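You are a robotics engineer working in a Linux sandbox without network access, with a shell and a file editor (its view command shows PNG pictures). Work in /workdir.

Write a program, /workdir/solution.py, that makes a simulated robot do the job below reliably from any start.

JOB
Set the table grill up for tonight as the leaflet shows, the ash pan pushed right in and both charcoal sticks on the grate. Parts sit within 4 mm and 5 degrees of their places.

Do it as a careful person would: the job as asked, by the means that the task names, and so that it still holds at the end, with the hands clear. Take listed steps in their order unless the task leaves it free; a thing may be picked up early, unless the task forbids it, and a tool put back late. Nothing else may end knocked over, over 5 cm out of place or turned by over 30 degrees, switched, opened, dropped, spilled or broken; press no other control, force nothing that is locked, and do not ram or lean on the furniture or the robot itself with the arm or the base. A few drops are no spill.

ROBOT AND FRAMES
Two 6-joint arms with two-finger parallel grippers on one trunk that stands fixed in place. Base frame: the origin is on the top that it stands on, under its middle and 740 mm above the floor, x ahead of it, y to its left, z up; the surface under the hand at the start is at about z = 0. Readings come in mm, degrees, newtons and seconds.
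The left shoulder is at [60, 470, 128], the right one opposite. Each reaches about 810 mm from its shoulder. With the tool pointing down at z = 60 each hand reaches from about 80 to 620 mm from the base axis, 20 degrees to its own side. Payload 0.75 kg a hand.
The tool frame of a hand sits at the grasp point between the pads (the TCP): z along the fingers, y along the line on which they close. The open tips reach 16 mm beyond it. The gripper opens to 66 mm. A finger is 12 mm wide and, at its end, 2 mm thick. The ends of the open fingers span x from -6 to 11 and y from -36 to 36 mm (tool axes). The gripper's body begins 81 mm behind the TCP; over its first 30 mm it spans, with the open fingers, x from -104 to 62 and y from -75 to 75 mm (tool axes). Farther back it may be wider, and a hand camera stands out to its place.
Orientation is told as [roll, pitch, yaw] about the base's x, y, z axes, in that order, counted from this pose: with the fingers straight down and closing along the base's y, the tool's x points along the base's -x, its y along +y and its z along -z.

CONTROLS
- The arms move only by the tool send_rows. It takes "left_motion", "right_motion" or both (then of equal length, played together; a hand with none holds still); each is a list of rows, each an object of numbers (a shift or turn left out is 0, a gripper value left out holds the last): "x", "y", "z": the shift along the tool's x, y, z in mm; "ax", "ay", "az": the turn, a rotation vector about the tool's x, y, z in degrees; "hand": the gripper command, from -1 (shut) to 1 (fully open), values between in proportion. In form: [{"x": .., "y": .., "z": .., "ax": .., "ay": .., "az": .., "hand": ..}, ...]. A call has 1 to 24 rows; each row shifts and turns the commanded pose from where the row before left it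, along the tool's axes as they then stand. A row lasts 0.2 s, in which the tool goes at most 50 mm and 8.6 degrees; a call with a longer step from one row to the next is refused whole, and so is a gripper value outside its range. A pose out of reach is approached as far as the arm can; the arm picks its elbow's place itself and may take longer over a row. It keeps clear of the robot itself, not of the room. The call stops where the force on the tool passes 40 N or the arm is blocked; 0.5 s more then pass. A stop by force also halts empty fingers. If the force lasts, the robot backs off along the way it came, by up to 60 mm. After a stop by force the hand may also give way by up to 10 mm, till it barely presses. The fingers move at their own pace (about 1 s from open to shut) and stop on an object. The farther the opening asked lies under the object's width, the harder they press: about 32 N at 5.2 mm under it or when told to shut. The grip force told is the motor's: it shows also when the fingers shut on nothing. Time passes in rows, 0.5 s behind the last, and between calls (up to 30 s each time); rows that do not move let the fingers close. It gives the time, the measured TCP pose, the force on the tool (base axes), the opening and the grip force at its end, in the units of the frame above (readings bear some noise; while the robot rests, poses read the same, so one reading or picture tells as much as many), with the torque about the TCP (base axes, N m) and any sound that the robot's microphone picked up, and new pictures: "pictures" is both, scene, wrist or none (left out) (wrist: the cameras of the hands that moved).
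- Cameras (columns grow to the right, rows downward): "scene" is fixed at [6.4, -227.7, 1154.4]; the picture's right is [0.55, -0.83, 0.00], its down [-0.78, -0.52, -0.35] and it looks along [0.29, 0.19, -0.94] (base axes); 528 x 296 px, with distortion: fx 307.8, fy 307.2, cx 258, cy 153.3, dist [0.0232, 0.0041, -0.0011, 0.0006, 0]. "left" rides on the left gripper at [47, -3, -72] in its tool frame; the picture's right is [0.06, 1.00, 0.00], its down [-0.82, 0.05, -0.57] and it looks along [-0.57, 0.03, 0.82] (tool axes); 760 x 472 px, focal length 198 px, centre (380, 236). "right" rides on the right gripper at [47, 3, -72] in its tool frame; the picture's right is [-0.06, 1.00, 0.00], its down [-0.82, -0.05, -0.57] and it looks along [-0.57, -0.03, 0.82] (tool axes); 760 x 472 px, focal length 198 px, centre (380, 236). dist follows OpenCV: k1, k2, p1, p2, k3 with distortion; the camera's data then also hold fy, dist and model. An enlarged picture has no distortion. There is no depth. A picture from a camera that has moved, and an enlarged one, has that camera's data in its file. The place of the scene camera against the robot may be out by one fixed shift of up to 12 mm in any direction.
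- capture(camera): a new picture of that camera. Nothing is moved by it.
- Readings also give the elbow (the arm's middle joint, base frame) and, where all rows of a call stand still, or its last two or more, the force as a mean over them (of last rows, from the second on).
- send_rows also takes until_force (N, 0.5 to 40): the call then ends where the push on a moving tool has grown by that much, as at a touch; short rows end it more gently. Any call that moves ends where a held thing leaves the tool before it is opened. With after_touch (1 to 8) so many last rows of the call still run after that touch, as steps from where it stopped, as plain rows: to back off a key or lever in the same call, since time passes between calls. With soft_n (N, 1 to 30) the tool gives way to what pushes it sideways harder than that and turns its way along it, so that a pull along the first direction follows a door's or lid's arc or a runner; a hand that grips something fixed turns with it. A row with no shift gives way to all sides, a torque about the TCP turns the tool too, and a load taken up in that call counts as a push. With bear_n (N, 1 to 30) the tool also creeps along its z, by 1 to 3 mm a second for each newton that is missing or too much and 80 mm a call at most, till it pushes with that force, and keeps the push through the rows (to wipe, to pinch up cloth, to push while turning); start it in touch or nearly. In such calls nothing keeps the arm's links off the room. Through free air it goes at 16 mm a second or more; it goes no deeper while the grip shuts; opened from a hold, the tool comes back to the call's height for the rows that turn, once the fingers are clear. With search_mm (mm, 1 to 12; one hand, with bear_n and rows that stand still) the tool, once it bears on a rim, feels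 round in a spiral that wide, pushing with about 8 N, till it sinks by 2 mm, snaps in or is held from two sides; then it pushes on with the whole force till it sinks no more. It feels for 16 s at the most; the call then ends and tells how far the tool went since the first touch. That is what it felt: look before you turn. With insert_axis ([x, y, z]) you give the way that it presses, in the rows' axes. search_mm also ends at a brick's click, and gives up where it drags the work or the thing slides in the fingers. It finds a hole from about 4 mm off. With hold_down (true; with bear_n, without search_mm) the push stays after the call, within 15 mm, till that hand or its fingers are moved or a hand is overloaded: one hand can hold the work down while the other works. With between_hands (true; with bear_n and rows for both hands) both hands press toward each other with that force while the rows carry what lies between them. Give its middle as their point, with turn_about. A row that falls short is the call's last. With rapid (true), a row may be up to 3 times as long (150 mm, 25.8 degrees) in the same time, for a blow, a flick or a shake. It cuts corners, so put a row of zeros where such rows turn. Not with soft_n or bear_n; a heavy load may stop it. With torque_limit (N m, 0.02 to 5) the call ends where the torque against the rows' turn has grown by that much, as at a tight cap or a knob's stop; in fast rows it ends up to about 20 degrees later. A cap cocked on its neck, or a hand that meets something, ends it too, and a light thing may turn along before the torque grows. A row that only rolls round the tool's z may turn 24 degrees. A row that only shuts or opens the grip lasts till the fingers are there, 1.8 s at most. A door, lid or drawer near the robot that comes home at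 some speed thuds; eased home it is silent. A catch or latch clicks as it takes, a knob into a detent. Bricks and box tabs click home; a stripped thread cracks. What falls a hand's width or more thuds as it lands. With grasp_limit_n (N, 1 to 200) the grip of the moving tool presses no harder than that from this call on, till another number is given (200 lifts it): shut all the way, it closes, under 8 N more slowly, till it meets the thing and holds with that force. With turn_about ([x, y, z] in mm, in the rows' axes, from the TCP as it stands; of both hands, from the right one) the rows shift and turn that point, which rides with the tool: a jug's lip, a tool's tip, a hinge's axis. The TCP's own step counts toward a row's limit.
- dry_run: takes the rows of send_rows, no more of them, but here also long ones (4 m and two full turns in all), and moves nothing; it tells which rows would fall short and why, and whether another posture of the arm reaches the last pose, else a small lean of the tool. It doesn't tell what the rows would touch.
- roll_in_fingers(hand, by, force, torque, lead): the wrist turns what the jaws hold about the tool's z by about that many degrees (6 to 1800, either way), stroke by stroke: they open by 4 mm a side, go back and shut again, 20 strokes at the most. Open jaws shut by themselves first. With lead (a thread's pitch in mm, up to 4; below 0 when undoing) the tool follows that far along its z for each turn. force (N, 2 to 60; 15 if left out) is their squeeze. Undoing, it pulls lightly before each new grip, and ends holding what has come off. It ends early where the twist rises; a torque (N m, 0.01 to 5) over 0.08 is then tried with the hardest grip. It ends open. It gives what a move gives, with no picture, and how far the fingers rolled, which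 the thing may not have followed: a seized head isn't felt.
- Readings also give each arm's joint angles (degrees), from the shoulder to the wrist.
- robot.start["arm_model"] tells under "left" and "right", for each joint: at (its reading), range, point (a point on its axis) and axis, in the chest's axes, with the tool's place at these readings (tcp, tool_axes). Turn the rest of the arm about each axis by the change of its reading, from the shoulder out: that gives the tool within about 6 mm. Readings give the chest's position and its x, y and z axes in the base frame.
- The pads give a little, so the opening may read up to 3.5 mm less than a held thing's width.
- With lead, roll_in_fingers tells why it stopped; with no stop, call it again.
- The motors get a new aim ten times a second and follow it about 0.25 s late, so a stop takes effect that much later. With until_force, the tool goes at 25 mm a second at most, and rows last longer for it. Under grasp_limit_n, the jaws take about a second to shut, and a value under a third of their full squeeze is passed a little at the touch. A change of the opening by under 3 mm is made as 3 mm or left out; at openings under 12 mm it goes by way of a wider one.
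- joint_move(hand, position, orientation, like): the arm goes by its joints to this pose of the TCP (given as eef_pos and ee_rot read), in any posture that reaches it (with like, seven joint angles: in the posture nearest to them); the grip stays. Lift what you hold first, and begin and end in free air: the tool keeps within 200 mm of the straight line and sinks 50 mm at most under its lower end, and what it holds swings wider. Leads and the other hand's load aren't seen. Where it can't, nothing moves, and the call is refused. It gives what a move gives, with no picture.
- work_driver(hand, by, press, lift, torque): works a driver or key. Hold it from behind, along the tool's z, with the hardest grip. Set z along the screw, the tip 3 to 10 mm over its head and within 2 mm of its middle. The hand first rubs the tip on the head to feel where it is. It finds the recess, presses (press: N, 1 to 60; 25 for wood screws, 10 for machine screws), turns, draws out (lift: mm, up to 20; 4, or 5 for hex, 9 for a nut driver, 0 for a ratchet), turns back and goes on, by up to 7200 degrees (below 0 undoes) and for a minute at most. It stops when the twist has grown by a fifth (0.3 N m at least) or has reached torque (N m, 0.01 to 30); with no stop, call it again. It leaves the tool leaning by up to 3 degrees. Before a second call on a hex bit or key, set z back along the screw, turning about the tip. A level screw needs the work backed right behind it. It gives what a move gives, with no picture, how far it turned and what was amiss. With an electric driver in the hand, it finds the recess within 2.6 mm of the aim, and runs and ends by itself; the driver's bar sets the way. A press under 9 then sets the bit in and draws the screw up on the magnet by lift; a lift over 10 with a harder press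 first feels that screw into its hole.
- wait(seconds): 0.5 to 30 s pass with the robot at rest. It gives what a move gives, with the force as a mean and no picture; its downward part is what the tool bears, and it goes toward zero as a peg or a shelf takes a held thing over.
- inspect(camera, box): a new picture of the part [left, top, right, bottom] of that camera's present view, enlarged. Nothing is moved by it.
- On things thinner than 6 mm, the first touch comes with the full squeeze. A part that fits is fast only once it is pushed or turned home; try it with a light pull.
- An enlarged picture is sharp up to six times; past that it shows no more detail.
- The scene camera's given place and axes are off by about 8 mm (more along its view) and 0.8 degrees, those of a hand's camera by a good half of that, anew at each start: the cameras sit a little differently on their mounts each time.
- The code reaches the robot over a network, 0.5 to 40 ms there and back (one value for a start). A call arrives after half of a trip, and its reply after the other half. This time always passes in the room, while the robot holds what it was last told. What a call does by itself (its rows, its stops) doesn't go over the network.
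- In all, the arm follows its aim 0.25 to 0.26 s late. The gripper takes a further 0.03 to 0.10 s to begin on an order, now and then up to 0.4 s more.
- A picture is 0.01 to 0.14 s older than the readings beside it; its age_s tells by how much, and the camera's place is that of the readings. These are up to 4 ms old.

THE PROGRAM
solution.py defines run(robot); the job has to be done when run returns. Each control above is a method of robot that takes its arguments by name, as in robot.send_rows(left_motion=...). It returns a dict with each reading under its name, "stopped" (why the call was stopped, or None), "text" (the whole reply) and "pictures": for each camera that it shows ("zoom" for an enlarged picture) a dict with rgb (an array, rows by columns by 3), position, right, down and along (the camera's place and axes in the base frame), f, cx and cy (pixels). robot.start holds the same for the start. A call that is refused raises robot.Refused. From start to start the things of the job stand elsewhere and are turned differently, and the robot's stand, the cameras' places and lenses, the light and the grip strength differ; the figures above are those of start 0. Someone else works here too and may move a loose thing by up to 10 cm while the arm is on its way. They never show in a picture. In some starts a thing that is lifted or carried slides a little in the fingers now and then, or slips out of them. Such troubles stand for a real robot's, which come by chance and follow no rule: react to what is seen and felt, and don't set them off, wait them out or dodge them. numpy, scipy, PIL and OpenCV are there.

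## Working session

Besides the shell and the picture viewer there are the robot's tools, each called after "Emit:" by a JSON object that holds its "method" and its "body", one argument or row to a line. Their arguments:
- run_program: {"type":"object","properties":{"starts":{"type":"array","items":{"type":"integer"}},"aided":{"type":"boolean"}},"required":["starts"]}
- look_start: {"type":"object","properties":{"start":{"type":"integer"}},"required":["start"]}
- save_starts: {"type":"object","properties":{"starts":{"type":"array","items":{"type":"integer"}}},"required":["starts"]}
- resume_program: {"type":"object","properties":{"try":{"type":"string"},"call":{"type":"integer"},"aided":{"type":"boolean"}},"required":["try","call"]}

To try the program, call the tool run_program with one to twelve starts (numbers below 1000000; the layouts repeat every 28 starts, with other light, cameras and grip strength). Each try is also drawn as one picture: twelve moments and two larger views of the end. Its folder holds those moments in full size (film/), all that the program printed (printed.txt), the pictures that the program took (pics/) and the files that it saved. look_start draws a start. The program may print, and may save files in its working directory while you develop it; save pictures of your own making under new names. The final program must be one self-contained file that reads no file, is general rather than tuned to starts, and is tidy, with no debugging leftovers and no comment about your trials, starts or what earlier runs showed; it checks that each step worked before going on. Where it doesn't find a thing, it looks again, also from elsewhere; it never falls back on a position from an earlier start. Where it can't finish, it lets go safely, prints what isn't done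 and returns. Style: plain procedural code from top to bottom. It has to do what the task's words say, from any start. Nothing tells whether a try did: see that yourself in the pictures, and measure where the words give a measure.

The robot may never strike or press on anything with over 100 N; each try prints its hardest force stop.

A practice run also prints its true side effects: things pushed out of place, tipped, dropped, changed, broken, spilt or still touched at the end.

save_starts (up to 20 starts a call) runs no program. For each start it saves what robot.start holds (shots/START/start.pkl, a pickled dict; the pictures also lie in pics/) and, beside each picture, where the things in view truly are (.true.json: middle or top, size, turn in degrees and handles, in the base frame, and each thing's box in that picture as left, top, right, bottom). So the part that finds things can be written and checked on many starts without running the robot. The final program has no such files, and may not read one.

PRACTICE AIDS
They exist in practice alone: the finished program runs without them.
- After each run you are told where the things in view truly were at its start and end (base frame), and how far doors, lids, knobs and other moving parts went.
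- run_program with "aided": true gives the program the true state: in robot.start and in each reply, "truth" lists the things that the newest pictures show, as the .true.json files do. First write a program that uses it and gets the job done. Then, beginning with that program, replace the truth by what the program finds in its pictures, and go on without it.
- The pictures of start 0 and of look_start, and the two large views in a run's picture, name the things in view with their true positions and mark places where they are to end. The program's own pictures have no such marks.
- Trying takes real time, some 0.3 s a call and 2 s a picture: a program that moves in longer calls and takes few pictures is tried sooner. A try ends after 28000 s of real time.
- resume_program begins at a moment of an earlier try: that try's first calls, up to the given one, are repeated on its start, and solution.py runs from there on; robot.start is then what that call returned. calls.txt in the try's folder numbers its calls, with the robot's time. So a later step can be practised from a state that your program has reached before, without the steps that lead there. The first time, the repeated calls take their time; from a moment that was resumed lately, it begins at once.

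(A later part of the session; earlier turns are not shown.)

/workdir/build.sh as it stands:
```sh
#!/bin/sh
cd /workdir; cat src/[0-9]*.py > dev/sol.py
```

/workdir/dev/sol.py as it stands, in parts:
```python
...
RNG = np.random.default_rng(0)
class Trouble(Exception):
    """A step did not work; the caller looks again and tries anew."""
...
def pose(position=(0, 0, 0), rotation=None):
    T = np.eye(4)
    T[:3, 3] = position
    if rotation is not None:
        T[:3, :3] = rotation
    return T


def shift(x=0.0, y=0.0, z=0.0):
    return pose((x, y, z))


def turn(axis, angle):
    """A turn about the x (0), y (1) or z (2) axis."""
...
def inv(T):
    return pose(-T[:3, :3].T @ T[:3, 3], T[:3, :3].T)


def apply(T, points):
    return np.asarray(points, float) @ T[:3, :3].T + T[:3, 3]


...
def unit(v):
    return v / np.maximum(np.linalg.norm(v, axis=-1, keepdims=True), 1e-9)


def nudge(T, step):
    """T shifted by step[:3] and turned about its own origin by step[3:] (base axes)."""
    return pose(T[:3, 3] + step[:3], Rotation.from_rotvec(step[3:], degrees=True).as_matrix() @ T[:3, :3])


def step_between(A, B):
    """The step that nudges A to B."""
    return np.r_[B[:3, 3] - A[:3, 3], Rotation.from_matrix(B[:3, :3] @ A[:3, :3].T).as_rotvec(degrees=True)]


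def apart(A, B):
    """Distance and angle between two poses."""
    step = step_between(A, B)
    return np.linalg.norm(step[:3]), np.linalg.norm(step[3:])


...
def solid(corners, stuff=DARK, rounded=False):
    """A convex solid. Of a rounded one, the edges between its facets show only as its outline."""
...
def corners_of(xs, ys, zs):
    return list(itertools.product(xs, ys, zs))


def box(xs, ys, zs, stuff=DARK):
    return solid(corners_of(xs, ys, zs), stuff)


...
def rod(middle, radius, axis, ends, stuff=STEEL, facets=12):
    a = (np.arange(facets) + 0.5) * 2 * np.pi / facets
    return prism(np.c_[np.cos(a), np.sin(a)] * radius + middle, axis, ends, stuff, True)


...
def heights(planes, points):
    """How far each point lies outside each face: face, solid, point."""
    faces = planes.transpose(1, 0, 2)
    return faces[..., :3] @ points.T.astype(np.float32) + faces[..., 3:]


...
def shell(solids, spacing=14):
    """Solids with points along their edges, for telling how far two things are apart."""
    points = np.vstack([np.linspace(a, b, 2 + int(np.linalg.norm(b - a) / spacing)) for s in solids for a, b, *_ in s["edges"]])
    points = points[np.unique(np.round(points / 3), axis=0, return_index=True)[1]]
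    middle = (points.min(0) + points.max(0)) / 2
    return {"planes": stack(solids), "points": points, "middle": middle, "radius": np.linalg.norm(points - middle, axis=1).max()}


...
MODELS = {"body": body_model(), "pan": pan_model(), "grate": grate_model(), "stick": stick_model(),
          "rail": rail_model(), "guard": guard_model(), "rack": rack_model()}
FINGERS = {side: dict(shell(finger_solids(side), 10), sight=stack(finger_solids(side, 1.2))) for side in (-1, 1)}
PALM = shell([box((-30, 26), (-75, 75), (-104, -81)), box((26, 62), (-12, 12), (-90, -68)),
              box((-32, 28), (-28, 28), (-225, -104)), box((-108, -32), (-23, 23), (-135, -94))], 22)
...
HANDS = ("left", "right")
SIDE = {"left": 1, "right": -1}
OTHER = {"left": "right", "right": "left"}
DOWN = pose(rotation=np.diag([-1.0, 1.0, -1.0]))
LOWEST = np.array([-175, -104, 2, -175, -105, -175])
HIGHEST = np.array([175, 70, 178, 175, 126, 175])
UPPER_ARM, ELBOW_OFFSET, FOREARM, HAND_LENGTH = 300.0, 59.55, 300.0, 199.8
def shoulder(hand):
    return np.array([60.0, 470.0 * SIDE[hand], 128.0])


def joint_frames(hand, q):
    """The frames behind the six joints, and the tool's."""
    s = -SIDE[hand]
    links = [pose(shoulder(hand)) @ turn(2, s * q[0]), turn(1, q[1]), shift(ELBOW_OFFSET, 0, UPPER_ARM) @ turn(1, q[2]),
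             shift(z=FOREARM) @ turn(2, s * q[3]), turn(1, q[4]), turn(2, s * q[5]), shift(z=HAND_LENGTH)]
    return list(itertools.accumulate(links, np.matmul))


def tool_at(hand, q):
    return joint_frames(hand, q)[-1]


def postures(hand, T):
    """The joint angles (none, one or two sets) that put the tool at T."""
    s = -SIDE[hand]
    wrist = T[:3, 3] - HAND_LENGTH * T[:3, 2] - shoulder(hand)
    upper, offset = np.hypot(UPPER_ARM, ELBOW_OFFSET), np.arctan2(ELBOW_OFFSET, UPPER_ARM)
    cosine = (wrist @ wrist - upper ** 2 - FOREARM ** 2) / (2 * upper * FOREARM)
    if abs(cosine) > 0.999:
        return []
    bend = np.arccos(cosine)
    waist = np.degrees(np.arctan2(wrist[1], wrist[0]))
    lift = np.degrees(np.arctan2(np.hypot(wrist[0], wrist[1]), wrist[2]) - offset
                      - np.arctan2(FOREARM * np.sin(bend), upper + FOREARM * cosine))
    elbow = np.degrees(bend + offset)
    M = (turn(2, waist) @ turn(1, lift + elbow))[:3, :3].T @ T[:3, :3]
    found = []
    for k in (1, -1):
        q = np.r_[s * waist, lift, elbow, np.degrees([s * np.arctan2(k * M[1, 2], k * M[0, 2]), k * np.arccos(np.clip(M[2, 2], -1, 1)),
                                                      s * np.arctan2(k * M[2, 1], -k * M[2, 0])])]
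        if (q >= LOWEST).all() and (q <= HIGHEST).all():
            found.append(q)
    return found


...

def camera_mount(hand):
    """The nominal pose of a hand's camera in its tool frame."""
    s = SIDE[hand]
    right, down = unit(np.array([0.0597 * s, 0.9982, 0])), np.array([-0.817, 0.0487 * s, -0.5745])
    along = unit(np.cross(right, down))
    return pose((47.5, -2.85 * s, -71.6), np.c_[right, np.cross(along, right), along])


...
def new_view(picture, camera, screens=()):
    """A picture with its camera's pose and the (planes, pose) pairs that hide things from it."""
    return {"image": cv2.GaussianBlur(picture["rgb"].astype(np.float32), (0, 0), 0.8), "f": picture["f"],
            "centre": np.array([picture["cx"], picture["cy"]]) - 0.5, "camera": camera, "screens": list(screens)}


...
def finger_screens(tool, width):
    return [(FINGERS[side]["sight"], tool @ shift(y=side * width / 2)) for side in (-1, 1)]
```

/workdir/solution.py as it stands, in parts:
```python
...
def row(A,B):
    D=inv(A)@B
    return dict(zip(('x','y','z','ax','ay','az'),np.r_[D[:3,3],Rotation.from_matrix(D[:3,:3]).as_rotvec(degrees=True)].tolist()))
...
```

View /tmp/m.png

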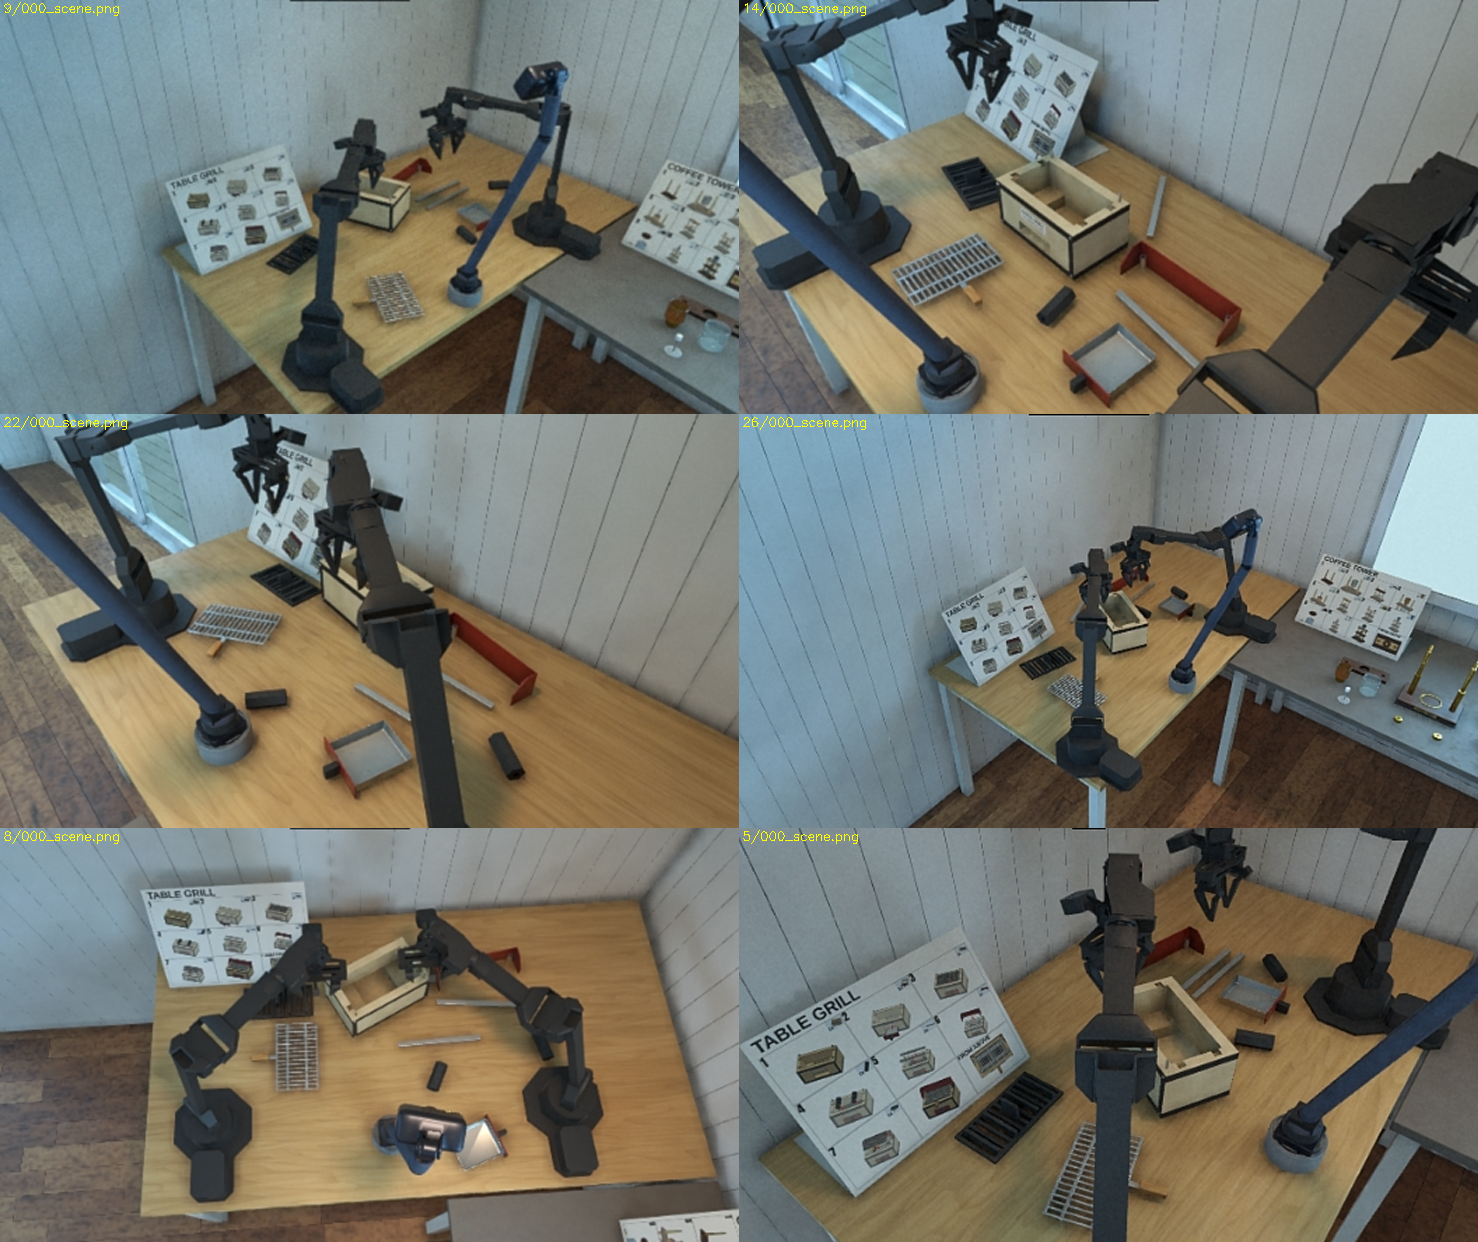

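```bash
cd /workdir && python3 - <<'E'
import re
s=open('src/20_arm.py').read()
s=s[:s.index('def postures')]+'''def jacobian(hand, q):
    """The step of the tool for one degree of each joint."""
    frames, s = joint_frames(hand, q), -SIDE[hand]
    axes = np.array([F[:3, 1] if k in (1, 2, 4) else s * F[:3, 2] for k, F in enumerate(frames[:6])])
    return np.c_[np.radians(np.cross(axes, [frames[6][:3, 3] - F[:3, 3] for F in frames[:6]])), axes].T


def posture(hand, T):
    """The joint angles that put the tool at T, or None if it is out of comfortable reach."""
    s = -SIDE[hand]
    wrist = T[:3, 3] - HAND_LENGTH * T[:3, 2] - shoulder(hand)
    upper, offset = np.hypot(UPPER_ARM, ELBOW_OFFSET), np.arctan2(ELBOW_OFFSET, UPPER_ARM)
    cosine = (wrist @ wrist - upper ** 2 - FOREARM ** 2) / (2 * upper * FOREARM)
    if abs(cosine) > 1:
        return None
    bend = np.arccos(cosine)
    waist = np.degrees(np.arctan2(wrist[1], wrist[0]))
    lift = np.degrees(np.arctan2(np.hypot(wrist[0], wrist[1]), wrist[2]) - offset
                      - np.arctan2(FOREARM * np.sin(bend), upper + FOREARM * cosine))
    elbow = np.degrees(bend + offset)
    M = (turn(2, waist) @ turn(1, lift + elbow))[:3, :3].T @ T[:3, :3]
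    q = np.r_[s * waist, lift, elbow, np.degrees([s * np.arctan2(M[1, 2], M[0, 2]), np.arccos(np.clip(M[2, 2], -1, 1)),
                                                  s * np.arctan2(M[2, 1], -M[2, 0])])]
    return q if (q >= LOWEST).all() and (q <= HIGHEST).all() else None


'''+s[s.index('def camera_mount'):]
s=s.replace("LOWEST = np.array([-175, -104, 2, -175, -105, -175])","LOWEST = np.array([-110, -85, 19, -130, 12, -170])")
s=s.replace("HIGHEST = np.array([175, 70, 178, 175, 126, 175])","HIGHEST = np.array([140, 67, 168, 130, 123, 170])")
open('src/20_arm.py','w').write(s)
E
cat > src/40_room.py <<'E'
# ---------------------------------------------------------------- what is where, and what is in the way

ROBOT = {}   # "link": the robot's controls
ARMS = {}    # hand -> its posture, calibration, last command and load
WHERE = {}   # name of a thing -> its pose


def kind_of(name):
    return name.split()[0]


def model_of(name):
    return MODELS[kind_of(name)]


def tool_of(hand):
    return tool_at(hand, ARMS[hand]["q"])


def camera_of(hand):
    return tool_of(hand) @ ARMS[hand]["mount"]


def gap(first, A, second, B, enough=60):
    """How far two shells at A and B are apart at least; beyond `enough` it is only estimated."""
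    relative = inv(A) @ B
    rough = np.linalg.norm(apply(relative, second["middle"]) - first["middle"]) - first["radius"] - second["radius"]
    if rough > enough:
        return rough
    return min(heights(first["planes"], apply(relative, second["points"])).max(0).min(),
               heights(second["planes"], apply(inv(relative), first["points"])).max(0).min())


def hand_shells(T, width):
    return [(PALM, T)] + [(FINGERS[side], T @ shift(y=side * width / 2)) for side in (-1, 1)]


def link_shells(hand, q):
    frames = joint_frames(hand, q)
    return [(UPPER_LINK, frames[1]), (FORE_LINK, frames[2])]


def arm_shells(hand):
    arm = ARMS[hand]
    return link_shells(hand, arm["q"]) + hand_shells(tool_of(hand), arm["width"])


def fixtures():
    return [(STAND, np.eye(4))] + [(ARM_BASE, pose(shoulder(hand) * (1, 1, 0))) for hand in HANDS]


def obstacles(layout, without=()):
    return fixtures() + [(model_of(name), T) for name, T in layout.items() if name not in without]


def clearance(shells, others, enough=60):
    return min([enough] + [gap(first, A, second, B, enough) for first, A in shells for second, B in others])


def wall_gap(shells):
    """How far shells keep from where walls may stand: behind the leaflet and at the table's ends."""
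    points = np.vstack([apply(T, first["points"]) for first, T in shells])
    back = WHERE["leaflet"][0, 3] + 95 if "leaflet" in WHERE else 660
    return min(back - points[:, 0].max(), 790 - np.abs(points[:, 1]).max())


def height_of(shells):
    return min(apply(T, first["points"])[:, 2].min() for first, T in shells)


def room_for(hand, q, width, others, load=None, enough=60):
    """The least gap between the arm in posture q, with its load (model, grasp), and everything else."""
    T, links = tool_at(hand, q), link_shells(hand, q)
    moving = hand_shells(T, width) + ([(load[0], T @ inv(load[1]))] if load else [])
    return min(clearance(moving, others + links[:1], enough), clearance(links[1:], others, enough),
               wall_gap(moving + links) + 10, height_of(moving))


def joint_path(start, end, pace=1.0):
    """Postures from start to end, one for each row, easing in and out."""
    count = int(np.ceil(np.abs((end - start) / (3.2, 3.2, 4.5, 6, 6, 7)).max() / pace)) + 1
    times = np.cumsum([0.4] + [1] * (count - 1) + [0.6, 0.25])
    return list(start + np.outer(times / times[-1], end - start))


def line_path(hand, start, end, step=12.0):
    """Postures along the straight line between two tool poses, or None if it leaves the reach."""
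    whole = step_between(start, end)
    count = int(np.ceil(max(np.linalg.norm(whole[:3]) / step, np.linalg.norm(whole[3:]) / 4, 1)))
    path = [posture(hand, nudge(start, whole * (k + 1) / count)) for k in range(count)]
    return None if any(q is None for q in path) or np.abs(np.diff(path + path[-1:], axis=0)).max() > 40 else path


def route(hand, goal, width, margin=22):
    """Corner postures of a free way from where the arm is to the posture `goal`."""
    arm = ARMS[hand]
    load = (model_of(arm["holds"]), arm["grasp"]) if arm["holds"] else None
    others = obstacles(WHERE, [arm["holds"]]) + arm_shells(OTHER[hand])
    ends = [(tool_at(hand, q), room_for(hand, q, width, others, load, margin)) for q in (arm["q"], goal)]

    def free(a, b):
        path = joint_path(a, b, 0.7)
        for k in RNG.permutation(len(path)):
            T = tool_at(hand, path[k])
            needed = min([margin] + [room - 1.5 + 0.2 * apart(T, end)[0] for end, room in ends])
            if room_for(hand, path[k], width, others, load, margin) < needed:
                return False
        return True

    def raised(q, by, inward):
        T = tool_at(hand, q)
        return posture(hand, shift(*(unit(shoulder(hand) - T[:3, 3])[:2] * inward), by) @ T)

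    start = arm["q"]
    if free(start, goal):
        return [goal]
    lifts = [(by, inward) for by in (30, 70, 120, 180, 250) for inward in (0, 40, 100)]
    sides = [[q] + [up for lift in lifts for up in [raised(q, *lift)] if up is not None and free(q, up)] for q in (start, goal)]
    pairs = sorted(itertools.product(*sides), key=lambda pair: tool_at(hand, pair[0])[2, 3] + tool_at(hand, pair[1])[2, 3])
    for a, b in pairs[1:]:
        if free(a, b):
            return [q for q in (a, b) if q is not start and q is not goal] + [goal]
    for _ in range(60):
        a, b = (side[RNG.integers(len(side))] for side in sides)
        between = np.clip((a + b) / 2 + RNG.normal(size=6) * (15, 12, 12, 10, 15, 40) - (0, 20, 0, 0, 0, 0), LOWEST, HIGHEST)
        if free(a, between) and free(between, b):
            return [a, between, b, goal]
    raise Trouble(f"no free way for the {hand} arm")


E
cat > src/50_motion.py <<'E'
# ---------------------------------------------------------------- moving

def read_tool(reply, hand):
    return pose(reply[hand + "_eef_pos"], Rotation.from_euler("xyz", reply[hand + "_ee_rot"], degrees=True).as_matrix()) @ DOWN


def note(reply):
    """Takes over a reply's readings; the pose and the joint angles make up for each other's rounding."""
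    for hand, arm in ARMS.items():
        joints = np.delete(reply[hand + "_joint angles"], 2)
        J = jacobian(hand, joints)
        arm["read"] = joints + np.linalg.solve(J.T @ J + np.eye(6), J.T @ step_between(tool_at(hand, joints), read_tool(reply, hand)))
        arm["q"] = arm["read"] + arm["offsets"]
        arm["width"], arm["force"] = reply[hand + "_gripper_width"], np.array(reply[hand + "_ft_force"])
        if arm["holds"]:
            WHERE[arm["holds"]] = tool_of(hand) @ inv(arm["grasp"])
    return reply


def wake(robot):
    ROBOT["link"] = robot
    WHERE.clear()
    for hand in HANDS:
        ARMS[hand] = {"offsets": np.zeros(6), "mount": camera_mount(hand), "holds": None, "grasp": None,
                      "learnt": np.zeros((3, 6)), "command": None}
    note(robot.start)


def take_command(hand):
    """Makes the commanded pose known, by commanding the posture that the arm is in."""
    arm = ARMS[hand]
    q = arm["read"] + lead(hand, arm["read"], np.zeros(6, int))
    arm["command"] = tool_at(hand, q)
    angles = Rotation.from_matrix((arm["command"] @ DOWN)[:3, :3]).as_euler("xyz", degrees=True)
    note(ROBOT["link"].joint_move(hand=hand, position=arm["command"][:3, 3].tolist(), orientation=angles.tolist(),
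                                  like=np.insert(q, 2, 0).tolist()))


def lead(hand, q, way):
    """How far the command must lead each joint, against its load and, in the way it goes, its friction."""
    out = np.linalg.norm((joint_frames(hand, q)[3][:3, 3] - shoulder(hand))[:2])
    load = np.array([0, -0.0024 * out, -0.4, 0, -0.05, 0])
    friction = np.array([0.15, 0.1 + 0.0015 * out, 0.35, 0.18, 0.2, 0.22])
    return load + way * friction + ARMS[hand]["learnt"][way, range(6)]


def send(hand, aims, width=None, **options):
    """Commands the tool through the poses `aims`, a row each unless a step is too long for one."""
    arm, rows = ARMS[hand], []
    for aim in aims:
        whole, start = step_between(arm["command"], aim), arm["command"]
        count = int(max(np.linalg.norm(whole[:3]) / 48, np.linalg.norm(whole[3:]) / 8.3)) + 1
        for k in range(count):
            following = nudge(start, whole * (k + 1) / count)
            rows.append(dict(zip(("x", "y", "z", "ax", "ay", "az"), step_between(np.eye(4), inv(arm["command"]) @ following).tolist())))
            arm["command"] = following
    if width is not None:
        rows[0]["hand"] = float(np.clip(width / 33 - 1, -1, 1))
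    for first in range(0, len(rows), 24):
        reply = note(ROBOT["link"].send_rows(**{hand + "_motion": rows[first:first + 24]}, **options))
        if reply["stopped"]:
            arm["command"] = read_tool(reply, hand)
            raise Trouble(f"the {hand} arm was {reply['stopped']}")


def drive(hand, path, width=None, free=True):
    """Goes through the postures of a path. In free air, what the joints fall short by is learnt."""
    arm = ARMS[hand]
    wanted = [arm["read"]] + [q - arm["offsets"] for q in path]
    aims = []
    for k, q in enumerate(wanted[1:], 1):
        change = q - wanted[max(k - 3, 0)]
        way = (np.sign(change) * (np.abs(change) > (0.03, 0.08, 0.08, 0.06, 0.06, 0.08))).astype(int)
        aims.append(tool_at(hand, q + lead(hand, q, way)))
    send(hand, aims, width)
    if free:
        learnt = arm["learnt"]
        learnt[way, range(6)] += 0.5 * np.clip(wanted[-1] - arm["read"], -0.4, 0.4) * (way != 0)
        learnt[0] = (learnt[1] + learnt[-1]) / 2
        np.clip(learnt, -0.8, 0.8, out=learnt)


def travel(hand, goal, width=None):
    """Takes the arm to a posture by a free way."""
    arm = ARMS[hand]
    corners = [arm["q"]] + route(hand, goal, max(arm["width"], width or 0))
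    drive(hand, [q for a, b in zip(corners, corners[1:]) for q in joint_path(a, b)], width)


def glide(hand, T, step=12.0, width=None, free=True):
    """Takes the tool to T in a straight line, `step` mm a row."""
    path = line_path(hand, tool_of(hand), T, step)
    if path is None:
        raise Trouble(f"out of the {hand} arm's reach")
    drive(hand, path, width, free)


def settle(hand, T, sideways=1.0, upright=1.5, yaw=0.6, tries=6):
    """Corrects the tool's pose in free air till it is within the given limits of T."""
    for _ in range(tries):
        miss = step_between(tool_of(hand), T)
        if np.linalg.norm(miss[:2]) < sideways and abs(miss[2]) < upright and abs(miss[5]) < yaw and np.linalg.norm(miss[3:5]) < 0.7:
            return True
        glide(hand, T)
    return False


def set_jaws(hand, width, **options):
    send(hand, [ARMS[hand]["command"]], width, **options)


E
cat >> src/10_models.py <<'E'
UPPER_LINK = shell([box((-25, 25), (-35, 35), (90, 270)), box((-25, 85), (-38, 38), (270, 335))], 45)
FORE_LINK = shell([box((-28, 28), (-35, 35), (0, 300))], 35)
ARM_BASE = shell([rod((0, 0), 108, 2, (0, 22), facets=8), rod((0, 0), 70, 2, (22, 165), facets=8), box((-210, 0), (-45, 45), (0, 70))], 40)
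STAND = shell([rod((0, 0), 50, 2, (0, 110), facets=8), solid(corners_of((-28, 28), (-28, 28), [100]) + corners_of((-250, 10), (-45, 45), [900]))], 45)


E
python3 - <<'E'
s=open('/workdir/src/10_models.py').read()
s=s.replace("22)\n\n\nUPPER_LINK","22)\nUPPER_LINK").replace("22)\n\nUPPER_LINK","22)\nUPPER_LINK")
open('/workdir/src/10_models.py','w').write(s)
E
cat > dev/exp3.py <<'E'
import time
np.set_printoptions(precision=2,suppress=True,linewidth=170)
def run(robot):
    wake(robot)
    for h in HANDS: take_command(h)
    travel('left',posture('left',shift(250,500,330)@DOWN))
    h='right'
    for P in (shift(330,-50,200)@turn(2,57)@DOWN, shift(300,-300,150)@turn(2,-40)@turn(1,-20)@DOWN, shift(450,-120,170)@turn(2,40)@turn(1,-25)@DOWN,shift(250,-150,170)@turn(2,-60)@DOWN):
        t=time.process_time(); travel(h,posture(h,P)); print('travel',time.process_time()-t,step_between(P,tool_of(h)),ARMS[h]['q'])
        for d in ((0,0,0),(0,0,-20),(2,-1,-3)):
            P=shift(*d)@P
            for k in range(7):
                glide(h,P); e=step_between(P,tool_of(h)); print('   ',k,e,ARMS[h]['q']-posture(h,P))
                if np.linalg.norm(e[:2])<.4 and abs(e[2])<1.5 and abs(e[5])<.2: break
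        print(ARMS[h]['learnt'])
E
./build.sh; cat dev/sol.py dev/exp3.py > solution.py
```

```text
(no output)
```

Emit:
{"method": "run_program", "body": {
  "starts": [10],
  "aided": true
}}

```text
start 10: the program ran to its end; ended at 64 s after 66 calls; force stops 0; side effects: none; picture: runs/012_start10/film.png
truly, at the start (base frame, mm): table grill body middle [344.0, 89.0, 73.0], turned -86.0 degrees; ash pan middle [190.0, -228.0, 17.0], turned -89.0 degrees; fire grate middle [352.0, 437.0, 20.0], turned 168.0 degrees; charcoal stick middle [163.0, -32.0, 16.0], turned -78.0 degrees; steel rail middle [304.0, -214.0, 7.0], turned -83.0 degrees; charcoal stick middle [62.0, -121.0, 16.0], turned 15.0 degrees; steel rail middle [416.0, -175.0, 7.0], turned -92.0 degrees; wind guard middle [532.0, -113.0, 30.0], turned -75.0 degrees; grill rack middle [114.0, 206.0, 12.0], turned -83.0 degrees; leaflet middle [579.0, 480.0, 133.0], turned -90.0 degrees
truly, at the end (base frame, mm): table grill body middle [344.0, 89.0, 73.0], turned -86.0 degrees; ash pan middle [190.0, -228.0, 17.0], turned -89.0 degrees; fire grate middle [352.0, 437.0, 20.0], turned 168.0 degrees; charcoal stick middle [163.0, -32.0, 16.0], turned -78.0 degrees; steel rail middle [304.0, -214.0, 7.0], turned -83.0 degrees; charcoal stick middle [62.0, -121.0, 16.0], turned 15.0 degrees; steel rail middle [416.0, -175.0, 7.0], turned -92.0 degrees; wind guard middle [532.0, -113.0, 30.0], turned -75.0 degrees; grill rack middle [114.0, 206.0, 12.0], turned -83.0 degrees; leaflet middle [579.0, 480.0, 133.0], turned -90.0 degrees
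.26  0.13  0.33 -0.46 -0.17]
    2 [ 1.41 -0.89  2.5   0.04 -0.59  0.15] [-0.09 -0.27  0.05 -0.3  -0.24 -0.18]
    3 [0.09 0.49 0.09 0.28 0.06 0.03] [-0.07 -0.01  0.03  0.33 -0.17 -0.19]
    4 [-1.1  -1.3  -1.01 -0.32  0.38 -0.07] [-0.03 -0.01  0.07  0.01  0.44  0.03]
    5 [-0.89 -1.19 -0.8  -0.29  0.35 -0.07] [-0.03  0.    0.02  0.01  0.43  0.03]
    6 [ 0.52  0.92  0.8   0.09 -0.34  0.05] [ 0.1  -0.01 -0.04 -0.22 -0.26  0.12]
    0 [ 1.   -1.7  -2.8  -0.29  0.01  0.1 ] [-0.18  0.16  0.25 -0.1  -0.21 -0.28]
    1 [-0.1  -1.19  1.9   0.17 -0.14  0.02] [-0.12 -0.37  0.24  0.11 -0.1  -0.18]
    2 [ 0.    0.5   1.4   0.2   0.02 -0.01] [-0.02 -0.06 -0.15  0.19  0.1  -0.06]
    3 [-0.79 -0.99 -1.69 -0.28  0.25 -0.02] [-0.01  0.04  0.17 -0.06  0.17  0.03]
    4 [ 0.7  -0.2  -0.5  -0.08 -0.2   0.02] [-0.    0.05  0.06 -0.22 -0.2   0.03]
    5 [ 0.41 -0.19 -0.5  -0.04 -0.09 -0.02] [-0.01  0.03  0.06 -0.12 -0.13  0.05]
    6 [ 0.31 -0.19 -0.5  -0.05 -0.09 -0.02] [-0.    0.03  0.07 -0.12 -0.13  0.05]
[[ 0.1   0.08  0.01 -0.21 -0.16  0.26]
 [ 0.17  0.12  0.19 -0.31 -0.13  0.31]
 [ 0.04  0.04 -0.17 -0.11 -0.18  0.21]]
travel 0.03244778600000009 [ 0.39  0.09  0.79 -0.06 -0.07  0.01] [ 59.3    3.41  96.83  -0.09  79.78 119.31]
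    0 [ 0.2  -0.39 -1.2  -0.07 -0.02 -0.01] [-0.03  0.03  0.2  -0.05 -0.18 -0.01]
    1 [ 1.6   1.5   2.3   0.33 -0.35  0.  ] [-0.02  0.01 -0.46 -0.13 -0.02  0.  ]
    2 [ 0.51  0.7   1.    0.13 -0.11 -0.05] [ 0.    0.01 -0.21 -0.03  0.03  0.05]
    3 [-0.   -0.21 -0.6  -0.09  0.05 -0.06] [-0.01  0.05  0.05 -0.01  0.    0.04]
    0 [-1.4   0.41 -1.6  -0.23  0.   -0.1 ] [ 0.28  0.14  0.14 -0.12 -0.07  0.4 ]
    1 [ 0.    1.29 -0.41  0.04 -0.01 -0.06] [ 0.09  0.19 -0.17  0.02 -0.07  0.14]
    2 [ 0.    0.2   0.4   0.2  -0.12 -0.09] [ 0.01 -0.14  0.09  0.   -0.19  0.11]
    0 [ 1.    0.3  -2.62 -0.34  0.15 -0.06] [-0.08  0.5  -0.13 -0.05 -0.   -0.01]
    1 [ 0.21  0.21 -1.9  -0.21  0.   -0.09] [ 0.05  0.26  0.04 -0.11 -0.12  0.16]
    2 [ 0.   -0.5   1.4   0.05 -0.19  0.01] [ 0.03 -0.23  0.02 -0.14  0.07  0.06]
    3 [ 0.5   0.9   1.21  0.44 -0.31 -0.1 ] [ 0.03 -0.21  0.03 -0.04 -0.35  0.14]
    4 [ 0.31  0.61 -1.31  0.03  0.05  0.11] [-0.03  0.19  0.02  0.06 -0.2  -0.15]
    5 [ 0.3  -0.31 -1.21 -0.31 -0.02 -0.18] [ 0.03  0.2  -0.02 -0.18  0.07  0.26]
    6 [ 0.3  -0.3  -0.91 -0.27 -0.06 -0.18] [ 0.04  0.15 -0.02 -0.2   0.07  0.27]
[[ 0.06 -0.17  0.16 -0.03  0.02  0.09]
 [ 0.15 -0.14  0.2  -0.04 -0.05  0.18]
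 [-0.02 -0.2   0.11 -0.01  0.09  0.01]]
```

```bash
cd /workdir && head -46 runs/012_start10/printed.txt
```

```text
travel 0.02112278199999995 [ 0.4  -0.21  0.49 -0.03  0.03 -0.04] [57.21 30.26 51.46  0.01 98.32  0.26]
    0 [ 0.41 -0.1  -3.29 -0.12  0.09  0.16] [-0.05  0.05  0.54  0.01 -0.45 -0.21]
    1 [ 0.4  -0.82 -1.   -0.21  0.03  0.15] [-0.05  0.02  0.16 -0.09  0.02 -0.22]
    2 [ 0.71  0.29  1.3   0.13 -0.18  0.17] [-0.02  0.03 -0.29 -0.08  0.06 -0.2 ]
    3 [ 0.21  0.5   0.    0.19  0.01 -0.28] [-0.03 -0.    0.    0.11 -0.16  0.26]
    4 [-0.39 -0.5   0.6  -0.22 -0.08 -0.19] [ 0.08 -0.01 -0.1  -0.19  0.25  0.24]
    5 [-0.49 -0.49  0.7  -0.12  0.08  0.34] [ 0.02 -0.02 -0.09  0.    0.26 -0.32]
    6 [ 1.02 -0.19  0.9   0.14 -0.08 -0.07] [-0.11 -0.01 -0.15  0.01  0.   -0.04]
    0 [ 0.69 -0.71  0.    0.09 -0.07 -0.12] [-0.11 -0.17  0.28 -0.01 -0.23  0.01]
    1 [-0.01 -0.3   0.2   0.16 -0.11  0.02] [-0.02 -0.24  0.37 -0.01 -0.32 -0.04]
    0 [ 1.11 -0.49 -1.09  0.03  0.11  0.02] [-0.18  0.07  0.09  0.11 -0.12 -0.19]
    1 [ 1.31  0.1   0.81 -0.01 -0.1   0.06] [-0.09  0.18 -0.45 -0.09  0.23 -0.15]
    2 [ 0.41 -0.59  0.91  0.05 -0.02  0.02] [-0.08 -0.1  -0.01  0.01  0.06 -0.09]
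    3 [-0.68 -0.28  1.01 -0.03 -0.09  0.04] [ 0.09 -0.16  0.08 -0.09  0.06  0.04]
    4 [-0.41  0.01 -2.4  -0.42  0.26  0.08] [ 0.04  0.36 -0.14 -0.01  0.28 -0.03]
    5 [-0.5  -0.4   1.    0.22 -0.03 -0.2 ] [-0.02 -0.33  0.35  0.1  -0.23  0.19]
    6 [-0.21 -0.91  0.8  -0.    0.   -0.06] [-0.04 -0.21  0.2   0.    0.01  0.03]
[[ 0.11  0.18 -0.17  0.06  0.04  0.16]
 [ 0.15  0.09 -0.33 -0.01 -0.09  0.2 ]
 [ 0.07  0.26 -0.02  0.14  0.18  0.13]]
travel 0.028382837999999966 [ 1.11  0.9   1.89  0.33  0.14 -0.29] [ 48.48 -11.06 119.29 -20.69  72.32  95.25]
    0 [ 1.41  1.2   1.99  0.46  0.04 -0.24] [-0.27  0.06 -0.53  0.37  0.11 -0.19]
    1 [-0.2   1.39  0.21 -0.09 -0.24  0.17] [ 0.37  0.09 -0.07 -0.26  0.01  0.3 ]
    2 [-0.8   1.49  0.1   0.24  0.12  0.18] [ 0.15 -0.02 -0.06  0.26 -0.06 -0.09]
    3 [-0.    0.79  0.5   0.22 -0.06 -0.08] [ 0.04 -0.04 -0.08  0.1  -0.05  0.11]
    4 [-0.2  -0.4   0.1  -0.05 -0.04 -0.07] [ 0.02 -0.06  0.05 -0.06  0.05  0.1 ]
    5 [-0.69  0.1  -0.3   0.02  0.18  0.23] [ 0.02 -0.05  0.08  0.16 -0.02 -0.27]
    6 [-0.29 -0.2   0.19  0.05 -0.11 -0.22] [ 0.05 -0.09  0.07 -0.05  0.02  0.3 ]
    0 [-0.3   0.61  1.81  0.06 -0.01  0.04] [ 0.11 -0.13 -0.24  0.08  0.32 -0.08]
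    1 [ 0.09 -0.21  0.8   0.11 -0.04 -0.03] [-0.07 -0.14 -0.03  0.06  0.04 -0.08]
    0 [-0.89  1.3  -0.52  0.11  0.07  0.13] [ 0.22  0.05  0.02  0.12 -0.09  0.07]
    1 [-0.3  -0.11 -0.31 -0.19  0.03 -0.06] [ 0.1   0.1  -0.01 -0.09  0.14  0.16]
[[ 0.    0.2   0.09 -0.2  -0.16  0.16]
 [ 0.1   0.21  0.21 -0.22 -0.17  0.07]
 [-0.09  0.19 -0.02 -0.18 -0.15  0.26]]
travel 0.026042670000000046 [ 1.3  -0.6  -1.2  -0.02  0.01 -0.49] [42.2  16.89 82.29 -1.39 55.88  3.21]
    0 [ 0.4   0.1  -1.7  -0.21  0.22 -0.05] [-0.01  0.3  -0.2  -0.02  0.21  0.04]
    1 [ 0.2   0.5  -1.49 -0.17  0.19  0.1 ] [ 0.01  0.29 -0.21  0.05  0.17 -0.11]
    2 [ 0.11  0.41 -1.39 -0.17  0.2   0.1 ] [ 0.01  0.26 -0.19  0.05  0.19 -0.11]
    3 [-0.   -0.09 -0.49 -0.07  0.16 -0.18] [ 0.    0.1  -0.1  -0.02  0.17  0.19]
    0 [-0.2  -1.08 -2.5  -0.38  0.23 -0.07] [-0.02  0.17  0.11 -0.17  0.15  0.1 ]
    1 [ 0.11  1.    2.2   0.58 -0.26  0.06] [-0.03 -0.26  0.13  0.33 -0.46 -0.17]
    2 [ 1.41 -0.89  2.5   0.04 -0.59  0.15] [-0.09 -0.27  0.05 -0.3  -0.24 -0.18]
    3 [0.09 0.49 0.09 0.28 0.06 0.03] [-0.07 -0.01  0.03  0.33 -0.17 -0.19]
    4 [-1.1  -1.3  -1.01 -0.32  0.38 -0.07] [-0.03 -0.01  0.07  0.01  0.44  0.03]
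    5 [-0.89 -1.19 -0.8  -0.29  0.35 -0.07] [-0.03  0.    0.02  0.01  0.43  0.03]
```

```bash
cd /workdir && cat > src/60_look.py <<'E'
# ---------------------------------------------------------------- looking

def aim_view(view):
    """Sets a view's camera pose and screens from the readings at which it was taken."""
    hand = view["hand"]
    q = {h: view["read"][h] + ARMS[h]["offsets"] for h in HANDS}
    tool, other = tool_at(hand, q[hand]), OTHER[hand]
    shells = fixtures() + link_shells(hand, q[hand])[:1] + link_shells(other, q[other]) + hand_shells(tool_at(other, q[other]), 66)
    view["camera"] = tool @ ARMS[hand]["mount"]
    view["screens"] = finger_screens(tool, view["width"]) + [(s["planes"], T) for s, T in shells]
    return view


def look(hand):
    """A picture from a hand's camera."""
    picture = note(ROBOT["link"].capture(camera=hand))["pictures"][hand]
    view = new_view(picture, None)
    view.update(hand=hand, read={h: ARMS[h]["read"] for h in HANDS}, width=ARMS[hand]["width"])
    return aim_view(view)


def viewpoint(hand, target, distance, lowest=0, unlike=()):
    """A free posture from which the camera looks down at a point; with `unlike`, one far from those postures."""
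    arm, options = ARMS[hand], []
    sight = arm["mount"][:3, 3] + distance * unit(np.array([-0.15, 0, 1]))
    for _ in range(500):
        way, slant, roll = RNG.uniform((-180, 0, -180), (180, 55, 180))
        T = pose(target) @ turn(2, way) @ turn(1, slant) @ turn(2, roll) @ DOWN @ pose(-sight)
        q = posture(hand, T)
        if q is not None and T[2, 3] > lowest and 25 < q[2] < 160 and q[4] < 118:
            novelty = min([np.linalg.norm((q - other) * (1, 1, 1, 1.5, 1, 0.4)) for other in unlike], default=0)
            options.append((slant + 0.06 * np.abs(q - arm["q"]).sum() - novelty, q))
    others = obstacles(WHERE, [arm["holds"]]) + arm_shells(OTHER[hand])
    load = (model_of(arm["holds"]), arm["grasp"]) if arm["holds"] else None
    for _, q in sorted(options, key=lambda option: option[0]):
        if room_for(hand, q, 66, others, load, 30) > 28:
            return q
    raise Trouble(f"no place for the {hand} camera to look from")


def park(hand):
    travel(hand, posture(hand, shift(250, 500 * SIDE[hand], 330) @ DOWN), 66)


E
cat > dev/exp4.py <<'E'
import pickle
def run(robot):
    wake(robot)
    truth={t['name']+str(t['centre']):t for t in robot.start['truth']}
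    B=[t for t in robot.start['truth'] if 'body' in t['name']]
    V=[]
    cap=robot.capture
    def shot(h,tag):
        r=note(robot.capture(camera=h)); p=dict(r['pictures'][h]); p['rgb']=cv2.imencode('.png',p['rgb'])[1]
        for t in r['truth']: truth[t['name']+str(t['centre'])]=t
        V.append(dict(tag=tag,picture=p,hand=h,read={k:ARMS[k]['read'] for k in HANDS},width=ARMS[h]['width']))
    for h in HANDS: take_command(h)
    for h in HANDS: park(h)
    for h in HANDS:
        s=SIDE[h]; seen=[]
        for target in ((380,480*s,0),(600,250*s,0),(100,230*s,0),(380,20*s,60)):
            seen.append(viewpoint(h,target,430,300)); travel(h,seen[-1]); shot(h,'wide')
        b=[t for t in truth.values() if 'body' in t['name']][0]['centre']; seen=seen[-1:]
        for k in range(3):
            seen.append(viewpoint(h,b,330,290,seen)); travel(h,seen[-1]); shot(h,'body')
        park(h)
    pickle.dump((list(truth.values()),V),open('survey.pkl','wb'))
E
./build.sh; cat dev/sol.py dev/exp4.py > solution.py
```

```text
(no output)
```

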